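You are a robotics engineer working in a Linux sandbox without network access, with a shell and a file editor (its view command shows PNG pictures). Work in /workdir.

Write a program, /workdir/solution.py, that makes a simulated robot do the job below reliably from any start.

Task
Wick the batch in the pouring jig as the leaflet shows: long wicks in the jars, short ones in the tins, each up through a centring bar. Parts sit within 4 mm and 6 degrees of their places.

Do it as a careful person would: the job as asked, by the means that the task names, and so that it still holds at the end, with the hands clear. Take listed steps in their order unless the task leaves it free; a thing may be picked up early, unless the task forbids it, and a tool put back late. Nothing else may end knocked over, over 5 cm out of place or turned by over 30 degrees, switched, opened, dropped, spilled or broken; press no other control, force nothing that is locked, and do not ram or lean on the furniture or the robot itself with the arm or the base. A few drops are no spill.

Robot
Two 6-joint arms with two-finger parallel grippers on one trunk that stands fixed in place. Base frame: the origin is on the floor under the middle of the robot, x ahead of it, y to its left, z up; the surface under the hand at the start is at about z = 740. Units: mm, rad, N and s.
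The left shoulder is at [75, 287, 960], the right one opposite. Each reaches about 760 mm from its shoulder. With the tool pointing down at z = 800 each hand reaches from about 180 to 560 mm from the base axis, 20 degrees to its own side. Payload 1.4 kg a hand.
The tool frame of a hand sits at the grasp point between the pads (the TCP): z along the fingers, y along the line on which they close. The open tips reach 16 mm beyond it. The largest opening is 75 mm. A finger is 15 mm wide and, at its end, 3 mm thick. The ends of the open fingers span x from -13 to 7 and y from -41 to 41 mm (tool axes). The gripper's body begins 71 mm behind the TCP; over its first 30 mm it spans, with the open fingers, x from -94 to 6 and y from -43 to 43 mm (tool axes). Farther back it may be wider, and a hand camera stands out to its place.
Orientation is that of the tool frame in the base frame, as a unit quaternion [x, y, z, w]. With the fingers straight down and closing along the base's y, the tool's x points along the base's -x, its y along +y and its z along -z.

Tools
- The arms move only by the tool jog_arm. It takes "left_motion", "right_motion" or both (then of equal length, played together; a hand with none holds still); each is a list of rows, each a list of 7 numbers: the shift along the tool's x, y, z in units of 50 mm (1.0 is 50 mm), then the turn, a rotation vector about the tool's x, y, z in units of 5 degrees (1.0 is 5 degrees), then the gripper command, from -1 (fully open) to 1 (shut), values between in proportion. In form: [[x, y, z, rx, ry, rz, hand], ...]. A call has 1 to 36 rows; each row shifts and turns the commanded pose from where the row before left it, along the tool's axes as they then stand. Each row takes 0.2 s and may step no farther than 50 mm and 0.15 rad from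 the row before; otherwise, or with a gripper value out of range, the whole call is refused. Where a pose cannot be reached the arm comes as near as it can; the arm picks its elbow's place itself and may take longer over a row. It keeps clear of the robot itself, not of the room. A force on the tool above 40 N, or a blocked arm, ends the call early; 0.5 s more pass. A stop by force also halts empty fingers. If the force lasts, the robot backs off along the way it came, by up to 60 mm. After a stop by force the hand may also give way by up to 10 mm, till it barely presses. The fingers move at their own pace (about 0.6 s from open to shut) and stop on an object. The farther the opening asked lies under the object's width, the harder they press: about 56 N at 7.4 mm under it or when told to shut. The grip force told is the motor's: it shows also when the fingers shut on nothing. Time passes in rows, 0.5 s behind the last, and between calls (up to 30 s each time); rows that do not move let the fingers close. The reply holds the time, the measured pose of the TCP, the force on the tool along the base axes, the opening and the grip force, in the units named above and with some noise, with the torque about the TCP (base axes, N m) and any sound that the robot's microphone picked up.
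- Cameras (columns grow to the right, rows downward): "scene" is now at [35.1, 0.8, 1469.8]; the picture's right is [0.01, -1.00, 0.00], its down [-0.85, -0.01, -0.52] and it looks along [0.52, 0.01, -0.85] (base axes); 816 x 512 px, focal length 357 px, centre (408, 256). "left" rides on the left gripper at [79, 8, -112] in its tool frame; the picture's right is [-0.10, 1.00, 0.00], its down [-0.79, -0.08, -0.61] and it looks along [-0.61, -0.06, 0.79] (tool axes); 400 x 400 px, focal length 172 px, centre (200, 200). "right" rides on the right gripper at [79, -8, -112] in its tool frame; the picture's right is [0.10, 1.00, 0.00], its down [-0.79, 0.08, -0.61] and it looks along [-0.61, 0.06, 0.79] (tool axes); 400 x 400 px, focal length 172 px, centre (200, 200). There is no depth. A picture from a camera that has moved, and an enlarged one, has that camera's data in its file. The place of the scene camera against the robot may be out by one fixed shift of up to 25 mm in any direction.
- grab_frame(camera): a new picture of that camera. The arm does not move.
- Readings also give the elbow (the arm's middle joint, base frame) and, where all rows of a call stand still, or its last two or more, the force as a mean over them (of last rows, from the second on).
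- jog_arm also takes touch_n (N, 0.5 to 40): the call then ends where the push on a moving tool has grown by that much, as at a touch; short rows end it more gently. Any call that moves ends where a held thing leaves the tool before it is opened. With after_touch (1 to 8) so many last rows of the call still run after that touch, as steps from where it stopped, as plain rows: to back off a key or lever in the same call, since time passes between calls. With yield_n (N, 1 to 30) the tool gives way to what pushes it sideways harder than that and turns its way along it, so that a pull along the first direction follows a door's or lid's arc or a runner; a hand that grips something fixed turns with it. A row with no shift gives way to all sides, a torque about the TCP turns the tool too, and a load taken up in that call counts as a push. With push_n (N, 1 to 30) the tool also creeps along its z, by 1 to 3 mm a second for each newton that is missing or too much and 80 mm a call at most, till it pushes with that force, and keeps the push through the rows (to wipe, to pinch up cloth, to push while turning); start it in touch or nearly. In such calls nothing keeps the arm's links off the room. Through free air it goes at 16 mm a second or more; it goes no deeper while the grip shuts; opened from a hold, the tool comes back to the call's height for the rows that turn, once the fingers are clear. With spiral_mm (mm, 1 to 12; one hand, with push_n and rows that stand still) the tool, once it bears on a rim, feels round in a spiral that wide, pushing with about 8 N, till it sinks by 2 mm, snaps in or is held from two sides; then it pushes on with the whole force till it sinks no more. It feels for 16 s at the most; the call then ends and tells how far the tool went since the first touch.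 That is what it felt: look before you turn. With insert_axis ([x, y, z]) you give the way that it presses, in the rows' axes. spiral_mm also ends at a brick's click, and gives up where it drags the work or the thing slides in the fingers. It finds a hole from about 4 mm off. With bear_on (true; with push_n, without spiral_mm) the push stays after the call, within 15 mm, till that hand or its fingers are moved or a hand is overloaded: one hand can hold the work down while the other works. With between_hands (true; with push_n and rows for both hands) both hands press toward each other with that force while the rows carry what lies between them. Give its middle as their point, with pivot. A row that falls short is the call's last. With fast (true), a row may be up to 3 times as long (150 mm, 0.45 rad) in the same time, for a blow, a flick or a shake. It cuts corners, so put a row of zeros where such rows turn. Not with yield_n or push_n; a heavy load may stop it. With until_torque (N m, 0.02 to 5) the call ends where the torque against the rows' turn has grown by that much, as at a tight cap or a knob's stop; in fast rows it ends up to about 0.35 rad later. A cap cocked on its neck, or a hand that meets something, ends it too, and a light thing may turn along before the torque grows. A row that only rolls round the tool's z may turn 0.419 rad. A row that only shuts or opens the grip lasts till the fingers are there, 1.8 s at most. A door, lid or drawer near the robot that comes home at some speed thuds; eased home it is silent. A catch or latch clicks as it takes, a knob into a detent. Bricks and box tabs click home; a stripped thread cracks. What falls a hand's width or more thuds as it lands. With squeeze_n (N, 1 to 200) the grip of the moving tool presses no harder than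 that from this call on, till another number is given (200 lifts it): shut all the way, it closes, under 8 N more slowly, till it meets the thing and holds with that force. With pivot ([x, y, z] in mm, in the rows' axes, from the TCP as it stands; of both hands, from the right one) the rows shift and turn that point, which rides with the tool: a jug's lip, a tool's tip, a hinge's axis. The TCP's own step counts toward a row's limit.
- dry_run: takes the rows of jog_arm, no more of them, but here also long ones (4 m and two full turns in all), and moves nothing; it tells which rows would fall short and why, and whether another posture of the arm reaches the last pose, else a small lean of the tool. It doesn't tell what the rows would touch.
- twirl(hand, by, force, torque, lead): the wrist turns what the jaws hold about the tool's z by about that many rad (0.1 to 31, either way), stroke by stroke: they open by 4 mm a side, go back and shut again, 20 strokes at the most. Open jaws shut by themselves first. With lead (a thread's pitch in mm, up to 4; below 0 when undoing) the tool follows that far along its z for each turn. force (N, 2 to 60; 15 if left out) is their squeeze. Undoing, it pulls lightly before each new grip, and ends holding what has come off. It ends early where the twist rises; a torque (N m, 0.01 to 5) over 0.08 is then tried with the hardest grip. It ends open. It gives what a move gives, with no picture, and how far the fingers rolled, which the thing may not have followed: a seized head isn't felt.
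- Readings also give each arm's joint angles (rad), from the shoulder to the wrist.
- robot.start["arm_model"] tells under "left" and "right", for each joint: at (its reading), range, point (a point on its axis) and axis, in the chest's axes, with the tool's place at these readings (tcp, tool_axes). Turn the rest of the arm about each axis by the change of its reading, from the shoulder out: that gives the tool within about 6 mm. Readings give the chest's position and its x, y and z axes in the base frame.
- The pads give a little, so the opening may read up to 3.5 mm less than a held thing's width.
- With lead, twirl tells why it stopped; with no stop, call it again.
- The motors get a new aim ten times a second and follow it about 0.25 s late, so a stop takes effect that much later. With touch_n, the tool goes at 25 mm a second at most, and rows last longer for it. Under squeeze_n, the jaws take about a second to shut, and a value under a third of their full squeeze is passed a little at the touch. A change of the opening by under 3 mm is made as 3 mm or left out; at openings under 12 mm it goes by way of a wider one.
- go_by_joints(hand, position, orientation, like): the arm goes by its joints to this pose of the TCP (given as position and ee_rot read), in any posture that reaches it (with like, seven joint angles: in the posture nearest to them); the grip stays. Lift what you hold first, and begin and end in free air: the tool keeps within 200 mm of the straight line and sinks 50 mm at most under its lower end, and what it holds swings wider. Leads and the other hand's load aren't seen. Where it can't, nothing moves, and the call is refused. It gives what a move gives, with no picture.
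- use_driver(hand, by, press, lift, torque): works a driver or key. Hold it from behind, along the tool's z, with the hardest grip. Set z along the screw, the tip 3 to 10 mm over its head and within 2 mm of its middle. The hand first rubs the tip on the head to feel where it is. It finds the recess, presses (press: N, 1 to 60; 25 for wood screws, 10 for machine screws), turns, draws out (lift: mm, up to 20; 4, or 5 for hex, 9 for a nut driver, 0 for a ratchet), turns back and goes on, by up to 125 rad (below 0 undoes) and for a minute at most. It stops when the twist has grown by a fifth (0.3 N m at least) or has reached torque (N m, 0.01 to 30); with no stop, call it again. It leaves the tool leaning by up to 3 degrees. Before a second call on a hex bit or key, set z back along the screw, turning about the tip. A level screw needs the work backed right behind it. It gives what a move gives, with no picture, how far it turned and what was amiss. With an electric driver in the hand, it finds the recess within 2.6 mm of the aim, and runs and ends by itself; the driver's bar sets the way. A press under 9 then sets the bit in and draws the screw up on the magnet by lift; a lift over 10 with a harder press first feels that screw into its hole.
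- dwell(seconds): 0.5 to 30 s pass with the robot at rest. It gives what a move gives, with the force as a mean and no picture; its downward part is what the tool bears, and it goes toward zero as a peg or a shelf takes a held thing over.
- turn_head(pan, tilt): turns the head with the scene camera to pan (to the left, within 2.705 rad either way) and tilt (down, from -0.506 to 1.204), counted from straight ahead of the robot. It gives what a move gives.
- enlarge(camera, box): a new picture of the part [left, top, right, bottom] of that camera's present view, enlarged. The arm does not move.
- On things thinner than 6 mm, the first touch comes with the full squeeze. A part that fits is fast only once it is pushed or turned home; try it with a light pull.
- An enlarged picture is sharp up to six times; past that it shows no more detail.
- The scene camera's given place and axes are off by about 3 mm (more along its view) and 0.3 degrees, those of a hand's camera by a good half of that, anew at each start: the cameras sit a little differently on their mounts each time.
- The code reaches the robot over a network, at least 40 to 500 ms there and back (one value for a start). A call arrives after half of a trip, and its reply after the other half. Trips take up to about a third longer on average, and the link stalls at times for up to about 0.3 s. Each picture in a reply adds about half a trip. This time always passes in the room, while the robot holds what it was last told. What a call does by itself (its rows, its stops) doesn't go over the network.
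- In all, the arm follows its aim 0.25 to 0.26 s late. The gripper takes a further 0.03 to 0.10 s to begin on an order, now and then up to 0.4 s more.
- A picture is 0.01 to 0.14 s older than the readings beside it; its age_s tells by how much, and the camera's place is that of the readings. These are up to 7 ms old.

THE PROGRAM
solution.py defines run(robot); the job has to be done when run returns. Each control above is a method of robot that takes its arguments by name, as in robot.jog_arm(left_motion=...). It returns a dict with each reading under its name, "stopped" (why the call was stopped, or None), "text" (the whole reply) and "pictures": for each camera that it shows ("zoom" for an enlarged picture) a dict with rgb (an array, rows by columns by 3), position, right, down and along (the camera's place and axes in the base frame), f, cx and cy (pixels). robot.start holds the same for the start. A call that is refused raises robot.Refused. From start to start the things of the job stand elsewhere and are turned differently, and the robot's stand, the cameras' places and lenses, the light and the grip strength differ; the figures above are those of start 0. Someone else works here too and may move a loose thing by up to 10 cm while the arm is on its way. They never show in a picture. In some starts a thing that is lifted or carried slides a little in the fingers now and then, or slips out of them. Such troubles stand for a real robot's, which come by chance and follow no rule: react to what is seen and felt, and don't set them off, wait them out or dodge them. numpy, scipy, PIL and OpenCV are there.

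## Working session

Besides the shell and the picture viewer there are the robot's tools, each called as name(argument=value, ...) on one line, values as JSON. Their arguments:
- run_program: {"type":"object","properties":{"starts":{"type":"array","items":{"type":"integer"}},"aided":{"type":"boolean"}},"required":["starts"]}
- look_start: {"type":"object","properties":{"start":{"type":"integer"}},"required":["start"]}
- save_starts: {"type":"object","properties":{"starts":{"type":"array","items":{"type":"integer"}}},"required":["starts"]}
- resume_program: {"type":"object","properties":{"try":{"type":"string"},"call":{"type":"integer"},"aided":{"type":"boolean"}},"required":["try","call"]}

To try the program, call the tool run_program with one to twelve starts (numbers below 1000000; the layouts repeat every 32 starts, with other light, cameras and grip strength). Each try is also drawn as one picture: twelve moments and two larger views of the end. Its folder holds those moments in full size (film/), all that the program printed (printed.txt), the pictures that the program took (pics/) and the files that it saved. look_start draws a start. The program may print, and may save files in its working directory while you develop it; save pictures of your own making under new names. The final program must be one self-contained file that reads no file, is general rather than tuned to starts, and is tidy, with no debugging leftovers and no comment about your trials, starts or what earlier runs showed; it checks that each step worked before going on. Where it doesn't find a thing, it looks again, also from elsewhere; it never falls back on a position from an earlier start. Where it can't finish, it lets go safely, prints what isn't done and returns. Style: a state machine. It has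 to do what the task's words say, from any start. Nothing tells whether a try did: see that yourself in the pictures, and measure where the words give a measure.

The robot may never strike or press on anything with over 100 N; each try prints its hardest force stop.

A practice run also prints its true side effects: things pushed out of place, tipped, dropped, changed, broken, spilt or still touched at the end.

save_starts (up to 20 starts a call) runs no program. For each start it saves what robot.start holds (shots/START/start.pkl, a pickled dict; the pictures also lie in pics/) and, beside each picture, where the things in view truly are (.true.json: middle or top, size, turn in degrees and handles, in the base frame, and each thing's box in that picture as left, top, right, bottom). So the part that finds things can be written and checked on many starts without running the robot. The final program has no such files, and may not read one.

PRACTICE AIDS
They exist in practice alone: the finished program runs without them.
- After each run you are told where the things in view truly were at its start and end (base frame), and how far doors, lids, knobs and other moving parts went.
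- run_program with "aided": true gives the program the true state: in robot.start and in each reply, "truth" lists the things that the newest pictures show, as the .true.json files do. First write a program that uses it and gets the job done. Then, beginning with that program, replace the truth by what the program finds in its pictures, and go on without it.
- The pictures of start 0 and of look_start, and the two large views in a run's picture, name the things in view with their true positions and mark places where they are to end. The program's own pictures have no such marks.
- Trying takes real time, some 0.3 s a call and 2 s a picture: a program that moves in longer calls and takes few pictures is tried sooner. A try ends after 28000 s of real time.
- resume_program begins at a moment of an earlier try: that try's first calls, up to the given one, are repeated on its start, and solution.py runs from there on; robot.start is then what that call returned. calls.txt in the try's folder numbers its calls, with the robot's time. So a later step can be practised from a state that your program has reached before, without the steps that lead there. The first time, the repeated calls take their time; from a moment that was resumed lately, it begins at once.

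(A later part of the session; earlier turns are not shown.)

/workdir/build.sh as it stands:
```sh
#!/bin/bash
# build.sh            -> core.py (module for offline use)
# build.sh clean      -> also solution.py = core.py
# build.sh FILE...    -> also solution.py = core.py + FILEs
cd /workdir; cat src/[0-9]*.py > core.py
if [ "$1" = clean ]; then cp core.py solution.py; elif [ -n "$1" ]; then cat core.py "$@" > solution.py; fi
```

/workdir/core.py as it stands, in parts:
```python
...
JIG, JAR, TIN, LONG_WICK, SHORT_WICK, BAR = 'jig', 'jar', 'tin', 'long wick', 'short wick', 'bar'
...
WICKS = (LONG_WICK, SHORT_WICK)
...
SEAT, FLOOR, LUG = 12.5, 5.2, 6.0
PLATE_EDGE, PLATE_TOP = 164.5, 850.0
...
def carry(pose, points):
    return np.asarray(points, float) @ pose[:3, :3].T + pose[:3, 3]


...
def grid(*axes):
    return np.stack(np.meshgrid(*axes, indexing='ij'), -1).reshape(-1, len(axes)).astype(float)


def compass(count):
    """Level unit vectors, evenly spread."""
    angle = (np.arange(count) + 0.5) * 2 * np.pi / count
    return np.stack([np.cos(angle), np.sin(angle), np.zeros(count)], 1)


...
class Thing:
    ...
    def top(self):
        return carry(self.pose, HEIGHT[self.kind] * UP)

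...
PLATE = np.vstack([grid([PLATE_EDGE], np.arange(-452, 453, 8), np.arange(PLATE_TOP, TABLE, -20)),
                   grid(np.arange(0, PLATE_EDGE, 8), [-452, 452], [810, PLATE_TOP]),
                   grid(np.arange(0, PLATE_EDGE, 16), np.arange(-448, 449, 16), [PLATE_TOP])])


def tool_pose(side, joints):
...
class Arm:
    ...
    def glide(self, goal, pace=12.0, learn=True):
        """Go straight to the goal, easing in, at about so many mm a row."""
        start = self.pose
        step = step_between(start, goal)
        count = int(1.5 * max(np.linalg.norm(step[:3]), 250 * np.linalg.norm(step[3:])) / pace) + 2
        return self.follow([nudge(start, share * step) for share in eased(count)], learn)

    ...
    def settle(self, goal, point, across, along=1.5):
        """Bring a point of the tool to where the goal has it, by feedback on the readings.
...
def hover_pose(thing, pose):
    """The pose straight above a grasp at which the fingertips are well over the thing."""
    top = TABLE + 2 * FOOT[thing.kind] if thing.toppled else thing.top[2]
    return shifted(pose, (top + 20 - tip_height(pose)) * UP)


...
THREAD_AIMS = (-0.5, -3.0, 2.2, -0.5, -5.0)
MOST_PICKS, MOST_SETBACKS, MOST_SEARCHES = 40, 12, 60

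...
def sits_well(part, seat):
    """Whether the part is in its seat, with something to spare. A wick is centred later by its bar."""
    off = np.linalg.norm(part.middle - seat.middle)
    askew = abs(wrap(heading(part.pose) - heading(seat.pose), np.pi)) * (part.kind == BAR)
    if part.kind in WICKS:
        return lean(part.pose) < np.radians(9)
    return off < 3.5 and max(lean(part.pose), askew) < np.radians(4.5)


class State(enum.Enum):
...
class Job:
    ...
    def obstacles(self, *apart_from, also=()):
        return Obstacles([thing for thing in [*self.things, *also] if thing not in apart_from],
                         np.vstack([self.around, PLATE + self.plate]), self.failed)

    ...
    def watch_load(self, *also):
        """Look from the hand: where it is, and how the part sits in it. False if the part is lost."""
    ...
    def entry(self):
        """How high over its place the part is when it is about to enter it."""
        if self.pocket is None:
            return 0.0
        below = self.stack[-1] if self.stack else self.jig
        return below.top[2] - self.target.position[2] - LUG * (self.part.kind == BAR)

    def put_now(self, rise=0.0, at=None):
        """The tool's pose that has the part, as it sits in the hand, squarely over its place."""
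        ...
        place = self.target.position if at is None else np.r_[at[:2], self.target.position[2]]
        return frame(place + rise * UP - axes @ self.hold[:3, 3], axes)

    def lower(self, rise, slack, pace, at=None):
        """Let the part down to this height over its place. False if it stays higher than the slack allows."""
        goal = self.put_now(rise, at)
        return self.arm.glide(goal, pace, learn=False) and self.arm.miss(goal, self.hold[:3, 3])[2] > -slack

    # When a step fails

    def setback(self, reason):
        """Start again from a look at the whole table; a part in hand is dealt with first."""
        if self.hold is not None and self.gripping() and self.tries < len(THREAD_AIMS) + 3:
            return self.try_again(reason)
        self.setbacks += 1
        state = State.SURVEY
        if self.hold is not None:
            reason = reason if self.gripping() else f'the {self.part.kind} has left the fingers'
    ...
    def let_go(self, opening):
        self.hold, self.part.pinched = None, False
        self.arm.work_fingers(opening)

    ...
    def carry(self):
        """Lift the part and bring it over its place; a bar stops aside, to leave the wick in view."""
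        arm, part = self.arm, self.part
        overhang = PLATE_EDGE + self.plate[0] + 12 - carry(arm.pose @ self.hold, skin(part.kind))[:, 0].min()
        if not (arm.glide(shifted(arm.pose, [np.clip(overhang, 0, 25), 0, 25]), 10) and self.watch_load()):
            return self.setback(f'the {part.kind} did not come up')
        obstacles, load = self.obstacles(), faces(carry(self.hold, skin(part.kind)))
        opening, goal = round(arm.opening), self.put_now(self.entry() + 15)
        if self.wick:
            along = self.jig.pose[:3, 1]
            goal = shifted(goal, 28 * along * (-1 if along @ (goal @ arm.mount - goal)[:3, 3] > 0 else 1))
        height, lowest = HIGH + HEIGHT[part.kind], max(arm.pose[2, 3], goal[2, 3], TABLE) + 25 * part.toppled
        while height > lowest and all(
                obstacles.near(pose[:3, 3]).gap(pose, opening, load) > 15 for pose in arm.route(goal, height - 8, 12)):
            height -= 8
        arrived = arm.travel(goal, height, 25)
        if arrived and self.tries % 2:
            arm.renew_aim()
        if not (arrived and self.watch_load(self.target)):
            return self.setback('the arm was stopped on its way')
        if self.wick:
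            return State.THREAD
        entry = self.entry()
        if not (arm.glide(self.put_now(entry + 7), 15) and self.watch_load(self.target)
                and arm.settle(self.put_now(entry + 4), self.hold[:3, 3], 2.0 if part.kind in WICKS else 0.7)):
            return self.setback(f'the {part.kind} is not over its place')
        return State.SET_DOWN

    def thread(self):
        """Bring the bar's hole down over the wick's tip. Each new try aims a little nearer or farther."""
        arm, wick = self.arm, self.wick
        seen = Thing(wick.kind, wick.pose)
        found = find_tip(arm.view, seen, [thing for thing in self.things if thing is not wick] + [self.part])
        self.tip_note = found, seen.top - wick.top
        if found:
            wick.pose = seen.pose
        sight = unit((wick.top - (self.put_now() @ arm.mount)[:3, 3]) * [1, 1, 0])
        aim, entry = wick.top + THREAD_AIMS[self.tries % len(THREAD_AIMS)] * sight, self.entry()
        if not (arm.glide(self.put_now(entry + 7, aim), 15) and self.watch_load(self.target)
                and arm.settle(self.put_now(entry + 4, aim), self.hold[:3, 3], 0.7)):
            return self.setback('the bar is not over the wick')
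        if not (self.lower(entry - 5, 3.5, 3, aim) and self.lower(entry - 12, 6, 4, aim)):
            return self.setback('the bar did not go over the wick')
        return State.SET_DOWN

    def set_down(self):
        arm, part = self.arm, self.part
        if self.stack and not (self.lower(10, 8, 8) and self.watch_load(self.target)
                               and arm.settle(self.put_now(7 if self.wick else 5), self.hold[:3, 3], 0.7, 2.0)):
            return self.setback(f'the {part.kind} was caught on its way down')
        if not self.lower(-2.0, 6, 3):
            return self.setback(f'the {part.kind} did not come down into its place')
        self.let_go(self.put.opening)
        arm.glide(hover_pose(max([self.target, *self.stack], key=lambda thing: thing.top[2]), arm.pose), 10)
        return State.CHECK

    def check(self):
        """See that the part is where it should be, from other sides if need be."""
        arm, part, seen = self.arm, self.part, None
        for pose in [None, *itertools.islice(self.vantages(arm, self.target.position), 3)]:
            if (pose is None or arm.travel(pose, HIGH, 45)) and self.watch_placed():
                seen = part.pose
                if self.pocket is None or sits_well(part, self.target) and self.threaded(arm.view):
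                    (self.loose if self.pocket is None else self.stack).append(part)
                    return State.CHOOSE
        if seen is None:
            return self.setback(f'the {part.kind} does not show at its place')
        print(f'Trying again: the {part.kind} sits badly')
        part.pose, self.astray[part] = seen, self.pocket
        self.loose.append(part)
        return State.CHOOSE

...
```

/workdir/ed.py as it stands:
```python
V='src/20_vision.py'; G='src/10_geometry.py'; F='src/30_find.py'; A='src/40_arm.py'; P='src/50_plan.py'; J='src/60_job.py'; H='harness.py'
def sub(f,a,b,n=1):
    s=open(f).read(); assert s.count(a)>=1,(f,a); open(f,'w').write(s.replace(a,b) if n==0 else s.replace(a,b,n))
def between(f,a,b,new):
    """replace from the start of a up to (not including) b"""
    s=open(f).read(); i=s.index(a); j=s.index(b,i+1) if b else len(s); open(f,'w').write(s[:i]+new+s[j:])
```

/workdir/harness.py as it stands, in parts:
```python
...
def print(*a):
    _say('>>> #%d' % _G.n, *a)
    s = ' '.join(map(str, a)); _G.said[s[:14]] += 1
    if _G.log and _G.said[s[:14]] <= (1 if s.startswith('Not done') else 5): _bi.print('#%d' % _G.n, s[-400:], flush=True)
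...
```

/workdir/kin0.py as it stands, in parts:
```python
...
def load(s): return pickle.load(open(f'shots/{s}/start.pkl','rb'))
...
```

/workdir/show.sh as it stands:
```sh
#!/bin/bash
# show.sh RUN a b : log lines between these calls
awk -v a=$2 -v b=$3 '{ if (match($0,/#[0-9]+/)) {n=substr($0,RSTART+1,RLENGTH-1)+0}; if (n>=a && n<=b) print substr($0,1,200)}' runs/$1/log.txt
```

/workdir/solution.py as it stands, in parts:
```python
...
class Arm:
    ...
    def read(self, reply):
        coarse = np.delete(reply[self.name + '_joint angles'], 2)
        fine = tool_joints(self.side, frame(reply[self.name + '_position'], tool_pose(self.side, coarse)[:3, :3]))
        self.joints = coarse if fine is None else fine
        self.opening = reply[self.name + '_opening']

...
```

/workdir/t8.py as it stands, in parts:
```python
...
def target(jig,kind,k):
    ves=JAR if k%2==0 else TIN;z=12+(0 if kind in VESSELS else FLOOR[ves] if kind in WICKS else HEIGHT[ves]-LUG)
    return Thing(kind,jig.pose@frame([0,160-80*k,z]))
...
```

```bash
cd /workdir; for r in runs/021_*; do grep -B2 -E "check (True|False)" $r/log.txt | grep -E "glide|check|settle" | paste - - - | grep yaw | sed -E 's/.*settle (True|False) n=([0-9]+) from .* to (\[[^]]*\]).*glide (\[[^]]*\]).*check (True|False) s=([0-9.]+).*off (\[[^]]*\]).*true-est (.*)/\3 \4 \7 \8/' | awk -v r=${r#runs/021_start} '{print r, $0}' | tr -s ' ' ; done | cut -c1-170
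```

```text
12 #531 check True s=0.99 loc [-0.1 0.1 -0.9 -0. -0.1 0. ] | off [ 0.3 0.2 0.3 -0.1 0.1 0.1] top [0.3 0.2 0.3] fits 0.99/0.98 true-est [ 0.7 -0.2 0.2] tilt 0/0.1 yaw -0.1
12 #571 check True s=1.0 loc [-0.4 -0.1 -0.9 0.1 0.1 -0.1] | off [-0.7 0. -0.3 -0. 0. -0.5] top [-0.7 0. -0.3] fits 1.00/1.00 true-est [-0.3 -0. 0.8] tilt 0/0.0 yaw -0.5	
12 #612 check True s=0.93 loc [ 0. -0. -0.7 -0.1 -0.1 -0. ] | off [-0.8 1.5 0.4 -0.4 0. 0.3] top [-0.8 1.6 0.4] fits 0.93/0.97 true-est [0.8 0.4 0.1] tilt 0/0.4 yaw 0.7	 
12 #655 check True s=0.94 loc [-1. 0.9 -0.8 0.1 0. 0.3] | off [-0.6 0.7 -0.2 -0.1 0.2 0.2] top [-0.6 0.7 -0.2] fits 0.94/0.99 true-est [-0.4 0.3 0.7] tilt 0/0.3 yaw -0.2	
12 #703 check True s=1.0 loc [-0.3 0.5 -0.5 -0.1 0.1 -0.2] | off [-0.6 -0.7 0. 0.1 0.2 -0.2] top [-0.5 -0.7 0. ] fits 1.00/1.00 true-est [-0.5 -0.3 0.5] tilt 0/0.2 yaw 0.
73 [-0.1 -0.3 -0.5 -0.3 -0.2 0.5] [ 0.7 2.2 1.4 0.4 -0.1 -0.1] [0.6 2.4 0. 0. 0. 0.6] [ 0. -0.3 -0. ] tilt 0/0.0 yaw 0.4
73 [ 0.1 -0.1 -0.9 0. 0.2 -0.4] [ 0.8 -0.2 1.7 0.2 -0.2 -0.1] [-0.3 -0.1 0.3 0. 0. -0. ] [0.3 0.1 0.2] tilt 0/0.1 yaw 0.0
73 [-0.4 -0.4 -0.8 0.3 0.1 -0.5] [ 0.8 -1.1 1.8 -0.3 0.1 0.2] [ 0.2 -1.2 0.3 0.3 0.2 -0.4] [ 0.8 -0.7 0.2] tilt 0/0.4 yaw 0.4
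73 [-0. -0.2 -0.9 -0. 0.3 -0.4] [-0.5 1.2 1.9 -0. -0. 0.3] [-0.4 -0.8 0.2 -0.4 0.1 -1.7] [ 0.4 -0.2 0.3] tilt 0/0.4 yaw 0.7
73 [-0. 0.7 0.2 0.4 -0. 0.2] [ 0.8 -0.7 1.2 0. -0.4 -0.2] [-0.8 -1.2 -0.1 0.7 0.1 0.2] [-0.2 -0.7 0.6] tilt 0/0.7 yaw -0.2
73 [ 0.6 -0.2 0.4 0.1 0. 0.1] [ 0.2 0.3 1.8 0.1 -0.2 -0.1] [-0.7 0.8 0.5 -0.1 0.1 0.3] [0.7 0.2 0. ] tilt 0/0.2 yaw -0.3
74 #433 check True s=0.95 loc [-0. 0. -0.7 -0. -0. -0.1] | off [-1. 0.2 -0. -0.1 -0. -0.6] top [-1.1 0.3 -0. ] fits 0.95/0.99 true-est [ 0.1 -0.3 0.5] tilt 0/0.1 yaw -0.4
74 #480 check True s=0.99 loc [ 0.4 0.9 -1.2 -0. 0. 0.1] | off [ 0.3 0.2 0.5 -0. -0. -0.3] top [0.3 0.2 0.5] fits 0.99/0.99 true-est [ 0.7 -0.2 0. ] tilt 0/0.0 yaw 0.3	 #
74 #528 check True s=1.0 loc [ 0.1 0.4 -0.8 -0. -0.1 0. ] | off [-2. -1.2 3.8 -3.4 2. -0.3] top [-1.5 -0.2 3.8] fits 0.85/1.00 true-est [ 1.7 0.7 -3.3] tilt 0/3.9 yaw 0.4
74 #566 glide [-0.4 0.8 -0.2 0. 0.1 0. ] F [0.1 0.3 1.5]	 #570 check True s=1.0 loc [ 0.2 -0.9 -0.7 -0. -0.2 -0.3] | off [-3.4 -0.1 3.5 -0.9 2.5 -0.4] top [-2.7 0.1 3.5] 
74 [-0.4 0.6 -1.1 0.2 0.6 -0.2] [ 0.6 0.2 4.6 -0.2 0.1 0.2] [-0.9 0.3 0.7 -0.1 -0.1 0.4] [ 0.9 -0.3 -0.2] tilt 0/0.2 yaw -0.4
81 #482 check True s=0.95 loc [ 0.1 0.3 -0.8 0. -0.1 0. ] | off [-0.1 -1.5 0.2 0.1 0.2 -0.5] top [-0. -1.5 0.2] fits 0.95/1.00 true-est [-69.9 -8. 0.3] tilt 0/0.2 yaw 44.
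81 #523 check True s=1.0 loc [-0.5 0.4 -0.9 0.2 -0. 0.1] | off [-0.9 0.1 -0.1 -0.2 -0.1 -0.1] top [-0.9 0.2 -0.1] fits 1.00/1.00 true-est [41.5 39.3 0.6] tilt 0/0.2 yaw 4
81 #585 check True s=1.0 loc [ 0. 0.4 -1. 0.1 -0.1 -0. ] | off [-1.8 -1.2 4.5 -2.6 1. -0.4] top [-1.6 -0.5 4.5] fits 0.84/1.00 true-est [-13.2 15.4 -4. ] tilt 0/2.8 yaw 4
81 #625 glide [ 1. -1.7 2. 0.2 -0.3 -0.1] F [-0.7 1.2 2. ]	 #629 check True s=1.0 loc [-0. -0.3 -0.2 -0. 0.1 0.1] | off [-2.7 -2.4 -0. -0. 0. 0.7] top [-2.7 -2.4 -0. ] fi
81 #662 glide [-0.1 0.4 1.6 0.1 0.3 0.1] F [0.5 0. 3.6]	 #666 check True s=1.0 loc [ 0.3 -0.7 -0.8 -0. -0.1 -0.3] | off [-1.8 -1.1 2.7 1.7 4.4 0.2] top [-0.6 -1.6 2.7] fi
83 [-0.3 -0.2 -1. 0. -0.1 0.1] [ 0.1 -0.1 1.3 0. -0.2 0. ] [-0.7 -0.1 0.4 0.1 0. 0.2] [0.7 0.1 0.1] tilt 0/0.1 yaw -0.2
83 [ 0.2 -1. 1.5 -0.2 -0.3 0.4] [-1.4 0.7 1.4 0.1 0.3 0. ] [-1.1 0.4 -0.5 -0.1 -0.1 -0.2] [ 0.1 -0.4 1. ] tilt 0/0.1 yaw 0.2
83 [-0.5 -0.4 -0.9 0.2 0.4 0.3] [-1. 0.8 2.2 -0.1 -0.1 -0.3] [-2.6 -0.6 4.1 0.6 2.8 -0.4] [ 2.3 -0.4 -3.6] tilt 0/2.8 yaw -0.6
83 #563 check True s=0.99 loc [-0. -1.2 -0.5 0.4 -0.2 -0.2] | off [-0.6 -1. 0.1 0.2 -0.1 -0.7] top [-0.6 -1.1 0.1] fits 0.99/0.99 true-est [0.6 0. 0.4] tilt 0/0.2 yaw -0.
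83 #599 check True s=0.97 loc [-0.4 0.2 -0.7 -0.1 -0.2 0.1] | off [-0.4 0.9 0.4 -0.3 -0.2 -0.2] top [-0.5 1. 0.4] fits 0.97/1.00 true-est [0.5 0. 0.1] tilt 0/0.3 yaw 0.2	
83 #643 check True s=1.0 loc [-1. 0.5 -0.5 -0.1 0.1 0.1] | off [-2.9 -0.7 2.4 0.6 2.4 -0.3] top [-2.2 -0.9 2.4] fits 0.81/1.00 true-est [ 1.6 -0.2 -1.9] tilt 0/2.5 yaw 0.
85 [-0.2 0.3 -0.7 0. 0.2 0.2] [ 0.3 0.4 1.1 0.2 -0.1 -0.2] [-0.7 0.5 0.4 -0.1 -0.1 0.4] [0.7 0.5 0.1] tilt 0/0.2 yaw 0.6
85 [ 0.7 0.4 -0.1 -0.4 0. -0.1] [ 1.8 0.7 4.5 0.2 -0.4 0.1] [ 0.5 0.1 0.4 -0. 0.1 -0.1] [ 0.5 -0.1 0.1] tilt 0/0.1 yaw 0.1
85 [-0.4 0.5 -0.2 -0.3 0.3 0.5] [-0.3 -0.4 1.8 0. 0.2 -0.1] [-0.5 -0.8 -0. 0.3 0.3 -0.3] [ 0.4 -0.1 0.5] tilt 0/0.4 yaw 0.3
85 [-0.1 0.4 0.5 0.1 0.6 -0.2] [-0.2 -2.2 2.1 -0.2 -0.2 0.1] [-0.9 0.1 -0.3 -0. 0.2 -0.3] [-0.1 -0.1 0.8] tilt 0/0.2 yaw 0.3
85 [ 0.6 0.3 -0. 0.1 -0.2 -0.2] [-0.7 -0.2 0.8 -0.2 0.1 0.1] [-0.5 1.7 -1.1 -0.2 -0. 0.3] [0.5 1.2 1.6] tilt 0/0.2 yaw 0.7
86 #467 check True s=0.92 loc [-0.4 -1. -0.6 -0.1 -0.1 -0.1] | off [-1. -1.7 0. 0.5 -0. 0.3] top [-1. -1.9 0. ] fits 0.92/0.97 true-est [-0. -0.2 0.5] tilt 0/0.5 yaw -0.3
86 #508 check True s=1.0 loc [ 0.4 -0.9 -0.8 -0.1 0. -0.2] | off [ 0. -0.2 -0.1 0.1 0.2 -0.2] top [ 0.1 -0.2 -0.1] fits 1.00/1.00 true-est [-0. 0.2 0.6] tilt 0/0.2 yaw 0.
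86 #577 check True s=0.97 loc [ 0.5 -0.2 -0.7 0. -0. -0. ] | off [-1.2 -0.8 0.3 0.3 0. -0.2] top [-1.2 -0.9 0.3] fits 0.97/0.99 true-est [ 0.2 -0.2 0.2] tilt 0/0.3 yaw 0.
86 #630 check True s=1.0 loc [-0.2 -0.1 -0.4 -0. -0.2 -0. ] | off [-2.7 2.1 3. 4.9 1.8 0.2] top [-2.2 0.7 3. ] fits 0.73/1.00 true-est [ 1.4 -0.4 -2.5] tilt 0/5.3 yaw -0.
86 #668 glide [ 0.9 -0.9 1.8 -0.2 -0.1 0.2] F [ 0.5 -1.4 1.2]	 #672 check True s=0.86 loc [-1.1 -0.6 -0.3 0. 0. -0.2] | off [-0.4 -2.2 0.3 0.9 0.1 -0.1] top [-0.3 -2.4 0.
91 #426 check True s=0.99 loc [ 0. 0.1 -0.9 -0.1 -0.1 -0.1] | off [-0.3 -0. 0.1 0. 0.2 -0. ] top [-0.3 -0. 0.1] fits 0.99/0.99 true-est [0.3 0. 0.4] tilt 0/0.2 yaw 0.0	 #
91 #501 check True s=0.99 loc [-0. -0. -0.7 -0.1 -0.2 -0. ] | off [ 0.2 -0.3 0.2 0.1 0. 0.4] top [ 0.2 -0.3 0.2] fits 0.99/0.99 true-est [0.8 0.3 0.3] tilt 0/0.1 yaw 0.6	
91 #541 check True s=0.98 loc [ 0.4 -0.2 -0.4 -0. -0.2 -0. ] | off [-1. -0.5 0.4 0.2 0. -0.3] top [-1. -0.6 0.4] fits 0.98/1.00 true-est [1. 0.6 0.1] tilt 0/0.2 yaw 0.3	 
91 #578 check True s=1.0 loc [-0.1 -1.1 -0.5 -0. -0.1 -0.3] | off [-0.6 -0.6 0.2 0.2 0.2 -0.2] top [-0.5 -0.6 0.2] fits 1.00/1.00 true-est [ 0.6 -0.4 0.3] tilt 0/0.3 yaw 
91 #625 check True s=1.0 loc [-0.4 0.3 -0.2 -0.1 -0.2 0. ] | off [-3.2 0.3 3.8 -0.6 2.8 -0.4] top [-2.4 0.4 3.7] fits 0.81/1.00 true-est [ 2.8 -0.3 -3.3] tilt 0/2.8 yaw 0
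92 [-0.1 -0.3 -0.3 -0.1 0.2 -0. ] [-0.3 0.4 0.7 0. 0. 0. ] [-0.4 -0.2 0.2 0.1 0.1 -0. ] [0.4 0.2 0.3] tilt 0/0.1 yaw 0.0
92 [ 0.7 0.5 -0.4 0.2 -0.1 0.2] [ 0.8 1.3 0.9 0.2 -0.1 -0.4] [ 0. 0.8 0.6 -0.2 0. 0.3] [ 1. 0.2 -0.1] tilt 0/0.2 yaw -0.3
92 [ 0.7 -0. 1.7 -0.2 -0.5 -0.1] [-1.6 0.9 0.5 -0.1 -0.2 -0.1] [-1.9 0. 0.3 -0.1 0.1 -0.2] [ 0.9 -0. 0.2] tilt 0/0.1 yaw 0.2
92 [-0.6 0.4 0.1 -0.1 -0.3 -0.2] [ 1.4 0.2 1.5 0.2 -0.1 -0.2] [-2.3 2.7 3.6 8.7 1.5 0.3] [ 2.1 -0.5 -3. ] tilt 0/8.8 yaw -0.4
92 #568 check True s=0.98 loc [ 1.2 -1.9 -1.5 0. 0.1 -0.1] | off [-0.1 0.6 0.3 -0.2 0. -0.1] top [-0.1 0.7 0.3] fits 0.98/0.98 true-est [0.1 0.3 0.2] tilt 0/0.2 yaw 0.1	 
92 #606 check True s=0.88 loc [-0.5 0.7 -0.9 0.1 -0. 0.2] | off [-0.5 1.5 0.7 -0.3 0.1 -0. ] top [-0.5 1.6 0.7] fits 0.88/0.99 true-est [ 0.5 0.5 -0.2] tilt 0/0.4 yaw 0.0
93 [-1. 0.4 -0.2 0.1 -0. 0.4] [-0. 0.2 1.7 -0.1 -0.1 0.1] [-0.1 0.5 0. -0.1 0.1 -0.2] [0.1 0.4 0.5] tilt 0/0.2 yaw 0.2
93 [-0. 0.2 -1.1 0.1 0. 0.2] [-1. 0. 1.6 0.1 -0. -0.3] [-1.2 0.1 0.2 0. -0.1 -0.2] [ 0.2 -0.1 0.3] tilt 0/0.1 yaw 0.2
93 [ 0. -0.2 0. 0. -0.2 -0.6] [-0. 0.5 2.4 0.2 -0. 0.2] [-0.6 0.2 0.2 -0.1 -0.2 -0.1] [ 0.7 -0.2 0.3] tilt 0/0.2 yaw 0.1
93 [ 0.4 -0. 0.1 -0.6 0.4 -0.4] [-0.7 -0.5 1. -0.2 0.2 0. ] [-0.5 -0.5 -0.3 0. -0.1 -0. ] [-0.5 -0.5 0.8] tilt 0/0.1 yaw 0.0
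93 [ 0.1 0.2 -0.6 -0.1 0.3 -0.9] [-0.6 0.7 2.2 -0.1 -0. 0.3] [ 0.6 -0.2 -0. -0. -0. 0.7] [ 0.8 0.3 -0. ] tilt 0/0.0 yaw -0.7
93 [ 0.2 -0.8 -0.1 -0. -0.1 0.5] [-0.5 -0.7 1.5 -0.2 0.2 0.3] [-0.9 -1. 0.7 0.3 -0.1 0.7] [ 0.9 0. -0.2] tilt 0/0.3 yaw 0.3
94 [ 0.8 -0.3 0.2 -0. -0.1 0.2] [ 0. 0.6 2. -0. -0.1 -0.1] [-0.2 1.4 0. -0.4 0.1 -0.4] [0.2 0.6 0.5] tilt 0/0.4 yaw 0.4
94 [-0.3 -0. -1. -0.4 0.2 0.6] [ 1.4 1.3 2.7 0.6 -0.4 -0.3] [-0.2 2.4 -0.1 -0.6 0.2 0.1] [0.2 0.6 0.6] tilt 0/0.7 yaw -0.1
94 [ 0.2 -0.3 0.6 -0. -0.1 0.2] [ 0.2 -0.3 1.3 -0.1 -0. -0.2] [-0.5 -0.3 0.6 0.1 0. 0. ] [ 0.5 0.3 -0.1] tilt 0/0.1 yaw -0.0
94 [ 0.3 -0.1 -0.8 -0. 0.2 -0. ] [-0. 0.2 1. -0.1 0. -0.1] [-1.9 1.9 2.2 4.2 1.1 0.2] [ 1.8 -0.4 -1.7] tilt 0/4.3 yaw -0.3
94 [ 0.5 -0.2 0.3 -0.1 0.1 0.1] [-0.1 0.6 1.3 -0.2 -0. 0.1] [-2.6 0.6 3.2 -0.9 2.6 -0.4] [ 2.2 0.3 -2.7] tilt 0/2.7 yaw 0.4
94 #607 check True s=1.0 loc [-0.3 -0.7 -0.9 0.3 -0.3 -0.1] | off [-0.6 -0. 0.2 -0. -0.1 -0.6] top [-0.6 -0. 0.2] fits 1.00/1.00 true-est [0.6 1. 0.3] tilt 0/0.1 yaw 0.6	
```

```bash
cd /workdir; ./show.sh 021_start93 315 420 | cut -c1-170; ./show.sh 021_start93 600 640 | cut -c1-170; ./show.sh 021_start12 215 262 | cut -c1-170
```

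```text
  #317 settle True n=3 from [ 0.1 -0.2  4.9] to [-0.2 -0.1 -0.7 -0.3  0.4  0.1]
  #318 glide [ 0.6  0.1  2.4  0.  -0.1  0.1] F [2.  0.5 1.9]
  #322 check True s=0.82 loc [ 0.3  0.4 -0.3  0.   0.   0. ] | off [ 0.6 -0.3  0.   0.2  0.2 -0. ] top [ 1.  -0.6 -0. ] fits 0.88/0.88 true-est [-0.8 -0.5  0.3] tilt 0/0.
#322 t=438 CHOOSE long wick at [ 194.1 -265.6] -> 2 right tilt 0 az 15/150 open 30 gap 23/9
>>> #324 REFUSED go_by_joints it found no way there; nothing moved
  #326 part True s=0.96 loc [ 0.1  0.2  1.2  0.2 -0.3  0.2] |  true-est [ 0.1  0.1 -0. ] tilt 0/0.0
  #329 part True s=0.97 loc [-0.1  0.1  0.3 -0.   0.2 -0. ] |  true-est [-0.3  0.1 -0. ] tilt 0/0.0
  #342 settle False n=12 from [19.5  7.2  6.4] to [20.2  4.9  5.4  0.2 -0.2 -0.2]
>>> #342 Setback: the long wick is not between the fingers
#349 SURVEY {'bar': 5, 'long wick': 2} [1, 2, 1, 2, 2]
#349 t=465 CHOOSE long wick at [ 194.  -265.6] -> 2 right tilt 0 az -15/150 open 30 gap 24/9
  #353 part True s=1.0 loc [ 0.1  0.3  0.7  0.2 -0.1  0.1] |  true-est [-0.4  0.  -0. ] tilt 0/0.0
  #356 part True s=0.83 loc [-0.3 -0.   0.2  0.1 -0.1 -0. ] |  true-est [-0.7  0.4 -0. ] tilt 0/0.0
  #360 settle True n=3 from [-2.6  0.   8.6] to [ 1.3 -0.1  0.3 -0.7  4.7  0.6]
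  #363 part True s=1.0 loc [ 0.1 -0.7  0.  -0.  -0.  -0.2] |  true-est [-0.1  0.4 -0. ] tilt 0/0.0
  #378 settle False n=15 from [-0.8 -1.  25.1] to [35.5  3.9 21.8 -0.8  3.6  0.2]
>>> #378 Setback: the long wick is not between the fingers
#386 SURVEY {'bar': 5, 'long wick': 2} [1, 2, 1, 2, 2]
#386 t=508 CHOOSE long wick at [ 194.  -265.6] -> 2 right tilt 0 az 45/150 open 30 gap 15/9
  #390 part True s=0.93 loc [ 0.2  0.5 -0.8 -0.  -0.2 -0.2] |  true-est [-0.5 -0.2 -0. ] tilt 0/0.0
  #393 part True s=1.0 loc [ 0.1  1.  -0.3  0.1 -0.2  0.2] |  true-est [-0.6 -0.2 -0. ] tilt 0/0.0
  #396 settle True n=2 from [-1.8  0.6 -2.5] to [ 1.2  0.6  0.5  0.7 -1.3  0.3]
  #399 part True s=0.97 loc [-0.1  0.2  0.  -0.  -0.1 -0.2] |  true-est [-0.1 -0.6 -0. ] tilt 0/0.0
  #401 settle True n=2 from [-3.  -1.7 -1.7] to [-1.1 -0.4 -0.4 -0.2 -0.2 -0.4]
  #405 load True s=1.0 loc [ 0.5  0.1  0.1  0.1 -0.1  0. ] | hold [-3.5  0.2 86.5] axis [  0.5  -0.2 -57.3] open 1.7 fits 1.00/1.00 true-est [-0.5 -0.3 -0.4] tilt 1/0.5
  #408 load True s=0.86 loc [-0.2  0.1 -0.6  0.   0.  -0.1] | hold [-3.5  0.3 86.5] axis [  0.5  -0.2 -57.3] open 1.7 fits 1.00/1.00 true-est [-1.4  0.2  0.1] tilt 0/0.3
  #411 load True s=0.86 loc [ 0.  -0.5 -0.1 -0.2  0.  -0. ] | hold [-3.6  0.3 86.5] axis [  0.6  -0.2 -57.3] open 1.7 fits 1.00/1.00 true-est [-1.2 -0.6  0.5] tilt 1/0.2
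  #411 settle True n=0 from [ 0.3 -0.5  0.7] to [ 0.3 -0.5  0.7 -0.1 -0.1  0.4]
  #412 glide [-2.4  0.1 -1.   0.   0.2 -0.1] F [ 0.6 -0.1  2. ]
  #414 load True s=1.0 loc [ 0.1 -0.3 -0.  -0.1 -0.1  0.1] | hold [-3.6  0.2 86.5] axis [  0.6  -0.1 -57.3] open 1.7 fits 1.00/1.00 true-est [-0.9 -0.4  0.2] tilt 1/0.2
  #415 settle True n=1 from [-1.1  0.6  4.1] to [ 0.4  0.3 -0.4 -0.2  0.2 -0.4]
  #416 glide [-0.3 -0.2  1.7 -0.2  0.2 -0.1] F [0.6 1.1 3.3]
  #420 check True s=0.93 loc [-0.5  0.4 -0.5 -0.   0.   0. ] | off [-0.3  0.6  0.  -0.4 -0.4 -0. ] top [-1.   1.2 -0. ] fits 0.98/0.98 true-est [ 0.7 -0.9  0.3] tilt 0/0.
#420 t=551 CHOOSE long wick at [ 424.7 -324.6] -> 0 right tilt 24 az 15/60 open 30 gap 19/9
  #600 load True s=0.95 loc [ 0.1  0.6  0.2 -0.2 -0.2 -0. ] | hold [-0.4  0.1 17.4] axis [ -0.2  -0.1 -57.3] open 19.5 fits 0.95/0.97 true-est [-0.6 -0.6  1.3] tilt 1/0.5
  #603 settle True n=3 from [1.6 0.6 3.2] to [ 0.  -0.2  0.   0.  -0.2 -0.6]
  #604 glide [-0.   0.5  2.4  0.2 -0.   0.2] F [-0.1  0.3  3.8]
  #608 check True s=0.97 loc [-0.2 -0.4 -0.4  0.1 -0.1 -0.1] | off [-0.6  0.2  0.2 -0.1 -0.2 -0.1] top [-0.7  0.2  0.2] fits 0.97/1.00 true-est [ 0.7 -0.2  0.3] tilt 0/0.
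  threaded True 1.0
#608 t=800 CHOOSE bar at [ 309.  -399.5] -> 4 right tilt 24 az -104/0 open 29 gap 9/39
  #613 part True s=1.0 loc [-0.1 -0.1  0.6 -0.   0.  -0. ] |  true-est [ 0.1  0.9 -0. ] tilt 0/0.0 yaw -0.2
  #616 part False s=0.26 loc FAILED |  true-est [11.6 42.8 -0. ] tilt 0/0.0 yaw -1.5
>>> #616 Setback: the bar or a thing near it is not where it was
#623 SURVEY {'bar': 2} [3, 3, 2, 3, 2]
#623 t=818 CHOOSE bar at [ 329.7 -349.6] -> 4 right tilt 16 az -14/90 ENDS SLIDE open 75 gap 11/56
  #627 part True s=1.0 loc [ 0.2 -0.2  1.3  0.2 -0.2 -0.1] |  true-est [ 0.6  0.7 -0. ] tilt 0/0.0 yaw 0.2
  #630 part True s=0.97 loc [ 0.4 -0.5  1.2  0.1 -0.3 -0.2] |  true-est [ 0.7  0.9 -0. ] tilt 0/0.0 yaw 0.2
  #634 settle True n=3 from [-1.1 -0.   0.6] to [ 0.5 -0.4  0.5 -0.5 -0.5  0.5]
  #637 part True s=1.0 loc [-0.1  0.9  0.6 -0.2  0.   0. ] |  true-est [ 1.   1.1 -0. ] tilt 0/0.0 yaw 0.4
  #638 settle True n=1 from [-2.   1.4  0.3] to [ 0.5  1.2 -0.2  0.1  0.1 -0.3]
  #218 check True s=0.93 loc [ 0.2  0.1 -0.2 -0.1  0.   0.1] | off [ 0.   0.1 -0.2  0.5  0.5  0. ] top [ 0.7 -0.5 -0.2] fits 0.93/0.85 true-est [-0.3 -0.8  0.7] tilt 0/0.
#218 t=322 CHOOSE jar at [545.7 -30.7] -> 2 right tilt 32 az 30/60 open 74 gap 32/14
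  #222 part True s=0.94 loc [-0.2 -1.4 -0.6 -0.2  0.2 -0.2] |  true-est [0.3 0.2 0. ] tilt 0/0.0
  #225 part True s=0.92 loc [-0.7  0.8  0.1  0.  -0.   0.2] |  true-est [0.2 0.9 0. ] tilt 0/0.0
  #226 settle True n=0 from [-0.5  0.4  2.3] to [-0.5  0.4  2.3  0.2 -0.1 -0.1]
  #229 part True s=0.86 loc [-0.3  0.4 -0.4 -0.1 -0.1 -0. ] |  true-est [0.  0.3 0. ] tilt 0/0.0
  #231 settle True n=2 from [0.  0.5 2.2] to [ 1.   0.6 -0.6 -0.3 -0.4 -0. ]
  #235 load True s=0.89 loc [-0.5 -0.6 -0.9 -0.1  0.  -0. ] | hold [29.2  0.6 45. ] axis [-30.9  -0.1 -48.2] open 53.2 fits 0.89/0.89 true-est [-0.2 -0.2 -0.2] tilt 1/1.5
>>> #236 STOPPED stopped in row 6 (right hand): the held thing left the tool; the commanded pose is now the measured one
TEXT ['stopped in row 6 (right hand): the held thing left the tool; the commanded pose is now the measured one']
>>> #237 Setback: the jar has left the fingers
#244 SURVEY {'jar': 1, 'bar': 5, 'short wick': 2, 'long wick': 3} [1, 1, 0, 1, 1]
#244 t=356 CHOOSE jar at [534.7 -35.1] -> 2 right tilt 24 az 30/45 open 74 gap 33/18
  #248 part True s=0.97 loc [-0.2 -0.9  0.  -0.   0.  -0.1] |  true-est [0.4 0.7 0. ] tilt 0/0.0
  #251 part True s=0.97 loc [-1.1  1.1 -0.3 -0.   0.1  0.2] |  true-est [0.3 1.1 0. ] tilt 0/0.0
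  #252 settle True n=0 from [-0.1 -0.4  0.4] to [-0.1 -0.4  0.4 -0.1 -0.   0.1]
  #255 part True s=0.86 loc [ 0.   0.4 -0.2 -0.  -0.1 -0. ] |  true-est [0.3 0.5 0. ] tilt 0/0.0
  #259 settle True n=4 from [1.6 0.2 2.1] to [ 0.6 -0.1  0.7 -0.  -0.5  0.3]
```

```bash
cd /workdir; export OMP_NUM_THREADS=1 OPENBLAS_NUM_THREADS=1; cat > e.py <<'E'
from ed import *
sub(A,"""                   grid(np.arange(0, PLATE_EDGE, 16), np.arange(-448, 449, 16), [PLATE_TOP])])
""","""                   grid(np.arange(0, PLATE_EDGE, 16), np.arange(-448, 449, 16), [PLATE_TOP])])
SHOULDERS = (grid([60], [-300, 300], np.arange(PLATE_TOP, 1050, 15))[:, None] + 58 * compass(24)).reshape(-1, 3)
""")
sub(J,"np.vstack([self.around, PLATE + self.plate])","np.vstack([self.around, PLATE + self.plate, SHOULDERS + self.plate])")
sub(J,"return off < 3.5 and","return off < 3.0 and")
sub(J,"MOST_PICKS,","SEAT_AIMS = 1.1 * np.array([[0, 0, 0], [1, 0, 0], [-1, 0, 0], [0, 1, 0], [0, -1, 0]])\nMOST_PICKS,")
sub(J,"    # When a step fails\n",'''    def poise(self, rise, across=0.7, at=None):
        """Bring the part to rest at this height over its place, with a look shortly before."""
        return (self.lower(rise + 3.5, 8, 10, at) and self.watch_load(self.target)
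                and self.arm.settle(self.put_now(rise, at), self.hold[:3, 3], across, 1.8))

    # When a step fails
''')
between(J,"        entry = self.entry()\n        if not (arm.glide(self.put_now(entry + 7), 15)","        return State.SET_DOWN","""        if self.stack and not self.poise(self.entry() + 4, 2.0):
            return self.setback(f'the {part.kind} is not over its place')
""")
between(J,"        if not (arm.glide(self.put_now(entry + 7, aim), 15)","            return self.setback('the bar is not over the wick')","        if not self.poise(entry + 4, at=aim):\n")
between(J,"    def set_down(self):","    def check(self):",'''    def set_down(self):
        """Let the part down the last bit. If it catches on a rim, lift it clear and aim a little aside."""
        arm, part = self.arm, self.part
        clear = LUG + 1 if self.wick else 5 if self.stack else self.entry() + 4
        for aim in carry(self.target.pose, SEAT_AIMS[:3] if part.kind == BAR else SEAT_AIMS):
            if not self.poise(clear, at=aim):
                return self.setback(f'the {part.kind} was caught on its way down')
            if self.lower(-2.0, 9 if part.kind in WICKS else 5.7, 3, aim):
                self.let_go(self.put.opening)
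                arm.glide(hover_pose(max([self.target, *self.stack], key=lambda thing: thing.top[2]), arm.pose), 10)
                return State.CHECK
        return self.setback(f'the {part.kind} did not come down into its place')

''')
E
python e.py; ./build.sh; python - <<'E'
from dev import *
L=pickle.load(open('layouts.pkl','rb'))
for s in range(32):
    for k,p in L[s][1]:
        d=np.hypot(p[0,3]-60,abs(p[1,3])-300)
        if d<190: print(s,k,p[:2,3],round(d))
E
python plansim.py
```

```text
2 jar [234. 282.] 175
2 bar [ 232. -291.] 172
8 short wick [241. 304.] 181
9 short wick [220. 210.] 184
14 bar [232. 298.] 172
17 bar [188. 345.] 136
20 bar [ 211. -364.] 164
25 long wick [ 245. -262.] 189
26 bar [ 209. -301.] 149
28 bar [ 231. -311.] 171
29 long wick [ 202. -268.] 146
 0 J>t44 T3g10/6 T1t44g14/6 J4 J0 J2t24 S1 S>t38 S3 L4 L0t-12 L2t24 B1 B3t24 B0t24 B4t38 B2t32Es | 38s max 11
 1 T3g13/6 T1t24g18/5 J0 J4 J2t-12 S1 S3t24 L4 L2 L>t16 L0 B3 B1 B2t24 B4t-12 B0t-32Es | 41s max 12
 2 B>t16Esg4/16 T1g14/6 T3g27/6 J2 J0 J4t24 S3 S1t24 L4 L2 L> L0 B3t16 B1t24 B0 B4 B2t38 | 34s max 9
 3 T1t32g21/6 T3t32g25/6 J0 J2 J4t16 S3 S1 L4 L0t24 L>t16 L2 B1 B3 B2 B4t32 B0t-24Es | 41s max 12
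 4 T3g40/6 T1g15/6 J0 J2 J4t24 S1 S3 L4 L2 L0 B1t16 B3t16 B4g5/38 B0g4/38 B>t-12s B2 | 50s max 11
 5 T3t-12g13/5 T1t32g12/6 J0 J2 J4t16 S3 S1t24 L0 L4 L2t-12 B1 B3 B4t16 B2t24 B0t16 | 25s max 3
 6 T3t32g15/6 T1t24g14/5 J2 J0 J4 S1 S3 L4 L2t24 L0t24 B1 B3 B2t16 B0t24 B4t38 | 22s max 3
 7 T3g21/6 T1g16/6 J2 J0 J4t24 S3 S1 L4 L2 L> L0 B1 B3 B0 B4 B2 | 29s max 4
 8 B>t24 T3g13/6 T1t24g24/5 J2 J0 J4t32 S1 S3 L4 L0 L2t-12 B1 B3 B4 B2t24 B0 | 32s max 10
 9 B> T3g15/6 T1g14/6 J4 J0 J2t16 S1 S3t32 L4 L2 L0t-12 B1 B3 B4t-12 B2 B0t32 | 38s max 11
10 T1g17/6 T3t24g46/5 J2 J0 J4 S1 S3 L4 L0 L2t24 B3 B1t24 B4 B0t-12 B2g4/38 | 24s max 3
11 T3t32g15/6 T1t32g20/6 J0 J2 J4t24 S3 S1 L4 L0 L2t-12 B1 B3 B4 B0t-12 B2g7/38 | 28s max 3
12 T1g16/6 T3t32g16/6 J0 J4 J2t32 S1 S>t24 S3 L4 L2 L0t-12 B3 B1 B4 B2 B0t32 | 29s max 5
13 T3g16/6 T1t32g14/6 J0 J4t-12 J2t24 S1 S3t24 L4 L2t-12 L0t-12 B1 B3 B0 B2t16 B4g7/38 | 25s max 3
14 T1g12/6 T3g11/6 J0 J4 J2t24 S1 S3 L4 L2 L> L0 B1 B3 B0t-12 B2g5/38 B>s B4 | 44s max 11
15 T3t32g14/6 T1t44g13/6 J0 J2t24 J4t38 S1 S3t32 L4 L2t24 L> L0 B1 B3t16 B4 B2t16 B>s B0 | 40s max 11
16 T3g15/6 T1g24/6 J4 J2t-12 J0t24 S3 S1 L4 L2 L0t-12 B3 B1 B0t-12 B>s B4 B2t32Es | 47s max 11
17 T3t32g12/6 T1t-12g12/6 J0 J2 J4t24 S1 S3 L>t44 L0 L>t44 L2 L>t72 L4t-12 B1 B3 B0t-12 B>t-32sg4/9 B2 B>t32s B4t32 | 49s max 9
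18 T1t16g21/5 T3g11/5 J0 J4t24 J2t32 S1 S> S3 L2 L4 L0t24 B3 B1 B2t24 B0t24 B4t16 | 30s max 5
19 T3g21/6 T1t16g10/5 J4t24 J0t24 J2t32 S1 S> S3 L4 L2 L0t-12 B3 B1 B0 B4t16g3/38 B2Esg1/47 | 49s max 12
20 T1g13/6 T3t32g5/6 J2 J4 J0t-12 S1 S3t-12 L2 L4 L0t24 B1 B3t-12 B0t-12 B2t24 B>t-24g7/22 B4 | 32s max 12
21 T3g14/6 T1t-12g16/6 J0 J4t24 J2t32 S3 S1 L4 L2 L0t-12 B3 B1 B4t16 B2t24g7/38 B0t32Es | 35s max 12
22 T1t32g17/6 T3t24g7/5 J0 J2t24 J4t32 S3 S1 L4 L2t-12 L> L0 B1 B3 B0 B4 B2t32 | 32s max 5
23 T3t44g13/6 T1t44g8/6 J0 J2t32 J4t32 S3 S1t-12 L2t-12 L4t-12 L> L0 B1 B3t16 B0t16 B4t24 B2t24 | 33s max 5
24 B>t38 T3t24g15/5 T1t32g12/6 J0 J2 J4t24 S1 S3t24 L4 L> L0 L>t38 L2 B1 B3 B0 B2t24 B>t-12 B4 | 56s max 12
25 T3g13/6 T1t32g18/6 J0 J2 J4t44 S1 S> S3 L4 L2 L>t24 L0 B3 B1 B0 B4t16 B>t38s B2 | 47s max 12
26 T3g14/6 T1g15/6 J0 J2 J4t32 S1 S3t-12 L4 L2 L> L0 B1 B3t24 B0t-12 B2g5/38 B4t-12g5/53 | 39s max 11
27 T3g14/6 T1t24g14/5 J4 J0 J2t-12 S1 S3t24 L4 L2 !!Setback: no long wick is in view | 18s max 3
28 T3g15/6 T1t16g9/5 J4 J2t-12 J0t32 S3 S1 L4 L2 L0t-12 B1 B3t-12 B0t-12 B4t-12 B>t-12s B2 | 42s max 13
29 T1g16/6 T3t-12g21/6 J2 J0 J4t24 S1 S3t-12 L2 L4 L0t24 B1 B3 B0 B2t24g7/38 B>t-12s B4 | 38s max 13
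Still running in the background as job /tmp/bash_jobs.1000/86b3453f50b6 (pid 13225).
```

```bash
cd /workdir; export OMP_NUM_THREADS=1 OPENBLAS_NUM_THREADS=1; sleep 45; tail -2 /tmp/bash_jobs.1000/86b3453f50b6/stdout; cat t41.py; ./build.sh harness.py; python -c "import ast;ast.parse(open('solution.py').read())"; timeout 200 python t41.py 021_start92 2>&1 | tail -5 | cut -c1-200
```

```text
30 T3t24g13/5 T1t32g18/6 J0 J2t24 J4t24 S1 S3 L4 L2t-12 L> L0 B1 B3 B4 B0 B2 | 35s max 5
31 T1g15/6 T3g10/6 J4 J0t16 J2t32 S1 S3t24 L4 L2 L> L0 B1 B3 B0 B4 B2 | 33s max 5
# smoke test: replay a record through solution.py till the calls part ways
from dev import *
import solution as S
S._say=lambda *a: print(' '.join(map(str,a))[-600:])
S.run(Replay(record(sys.argv[1])))
    nm,k,r=s.log[s.n]; assert nm==name,(s.n,nm,name); s.n+=1
                              ^^^^^^^^
AssertionError: (286, 'jog_arm', 'go_by_joints')

>>> #287 END t=407 real 59 cpu 60
```

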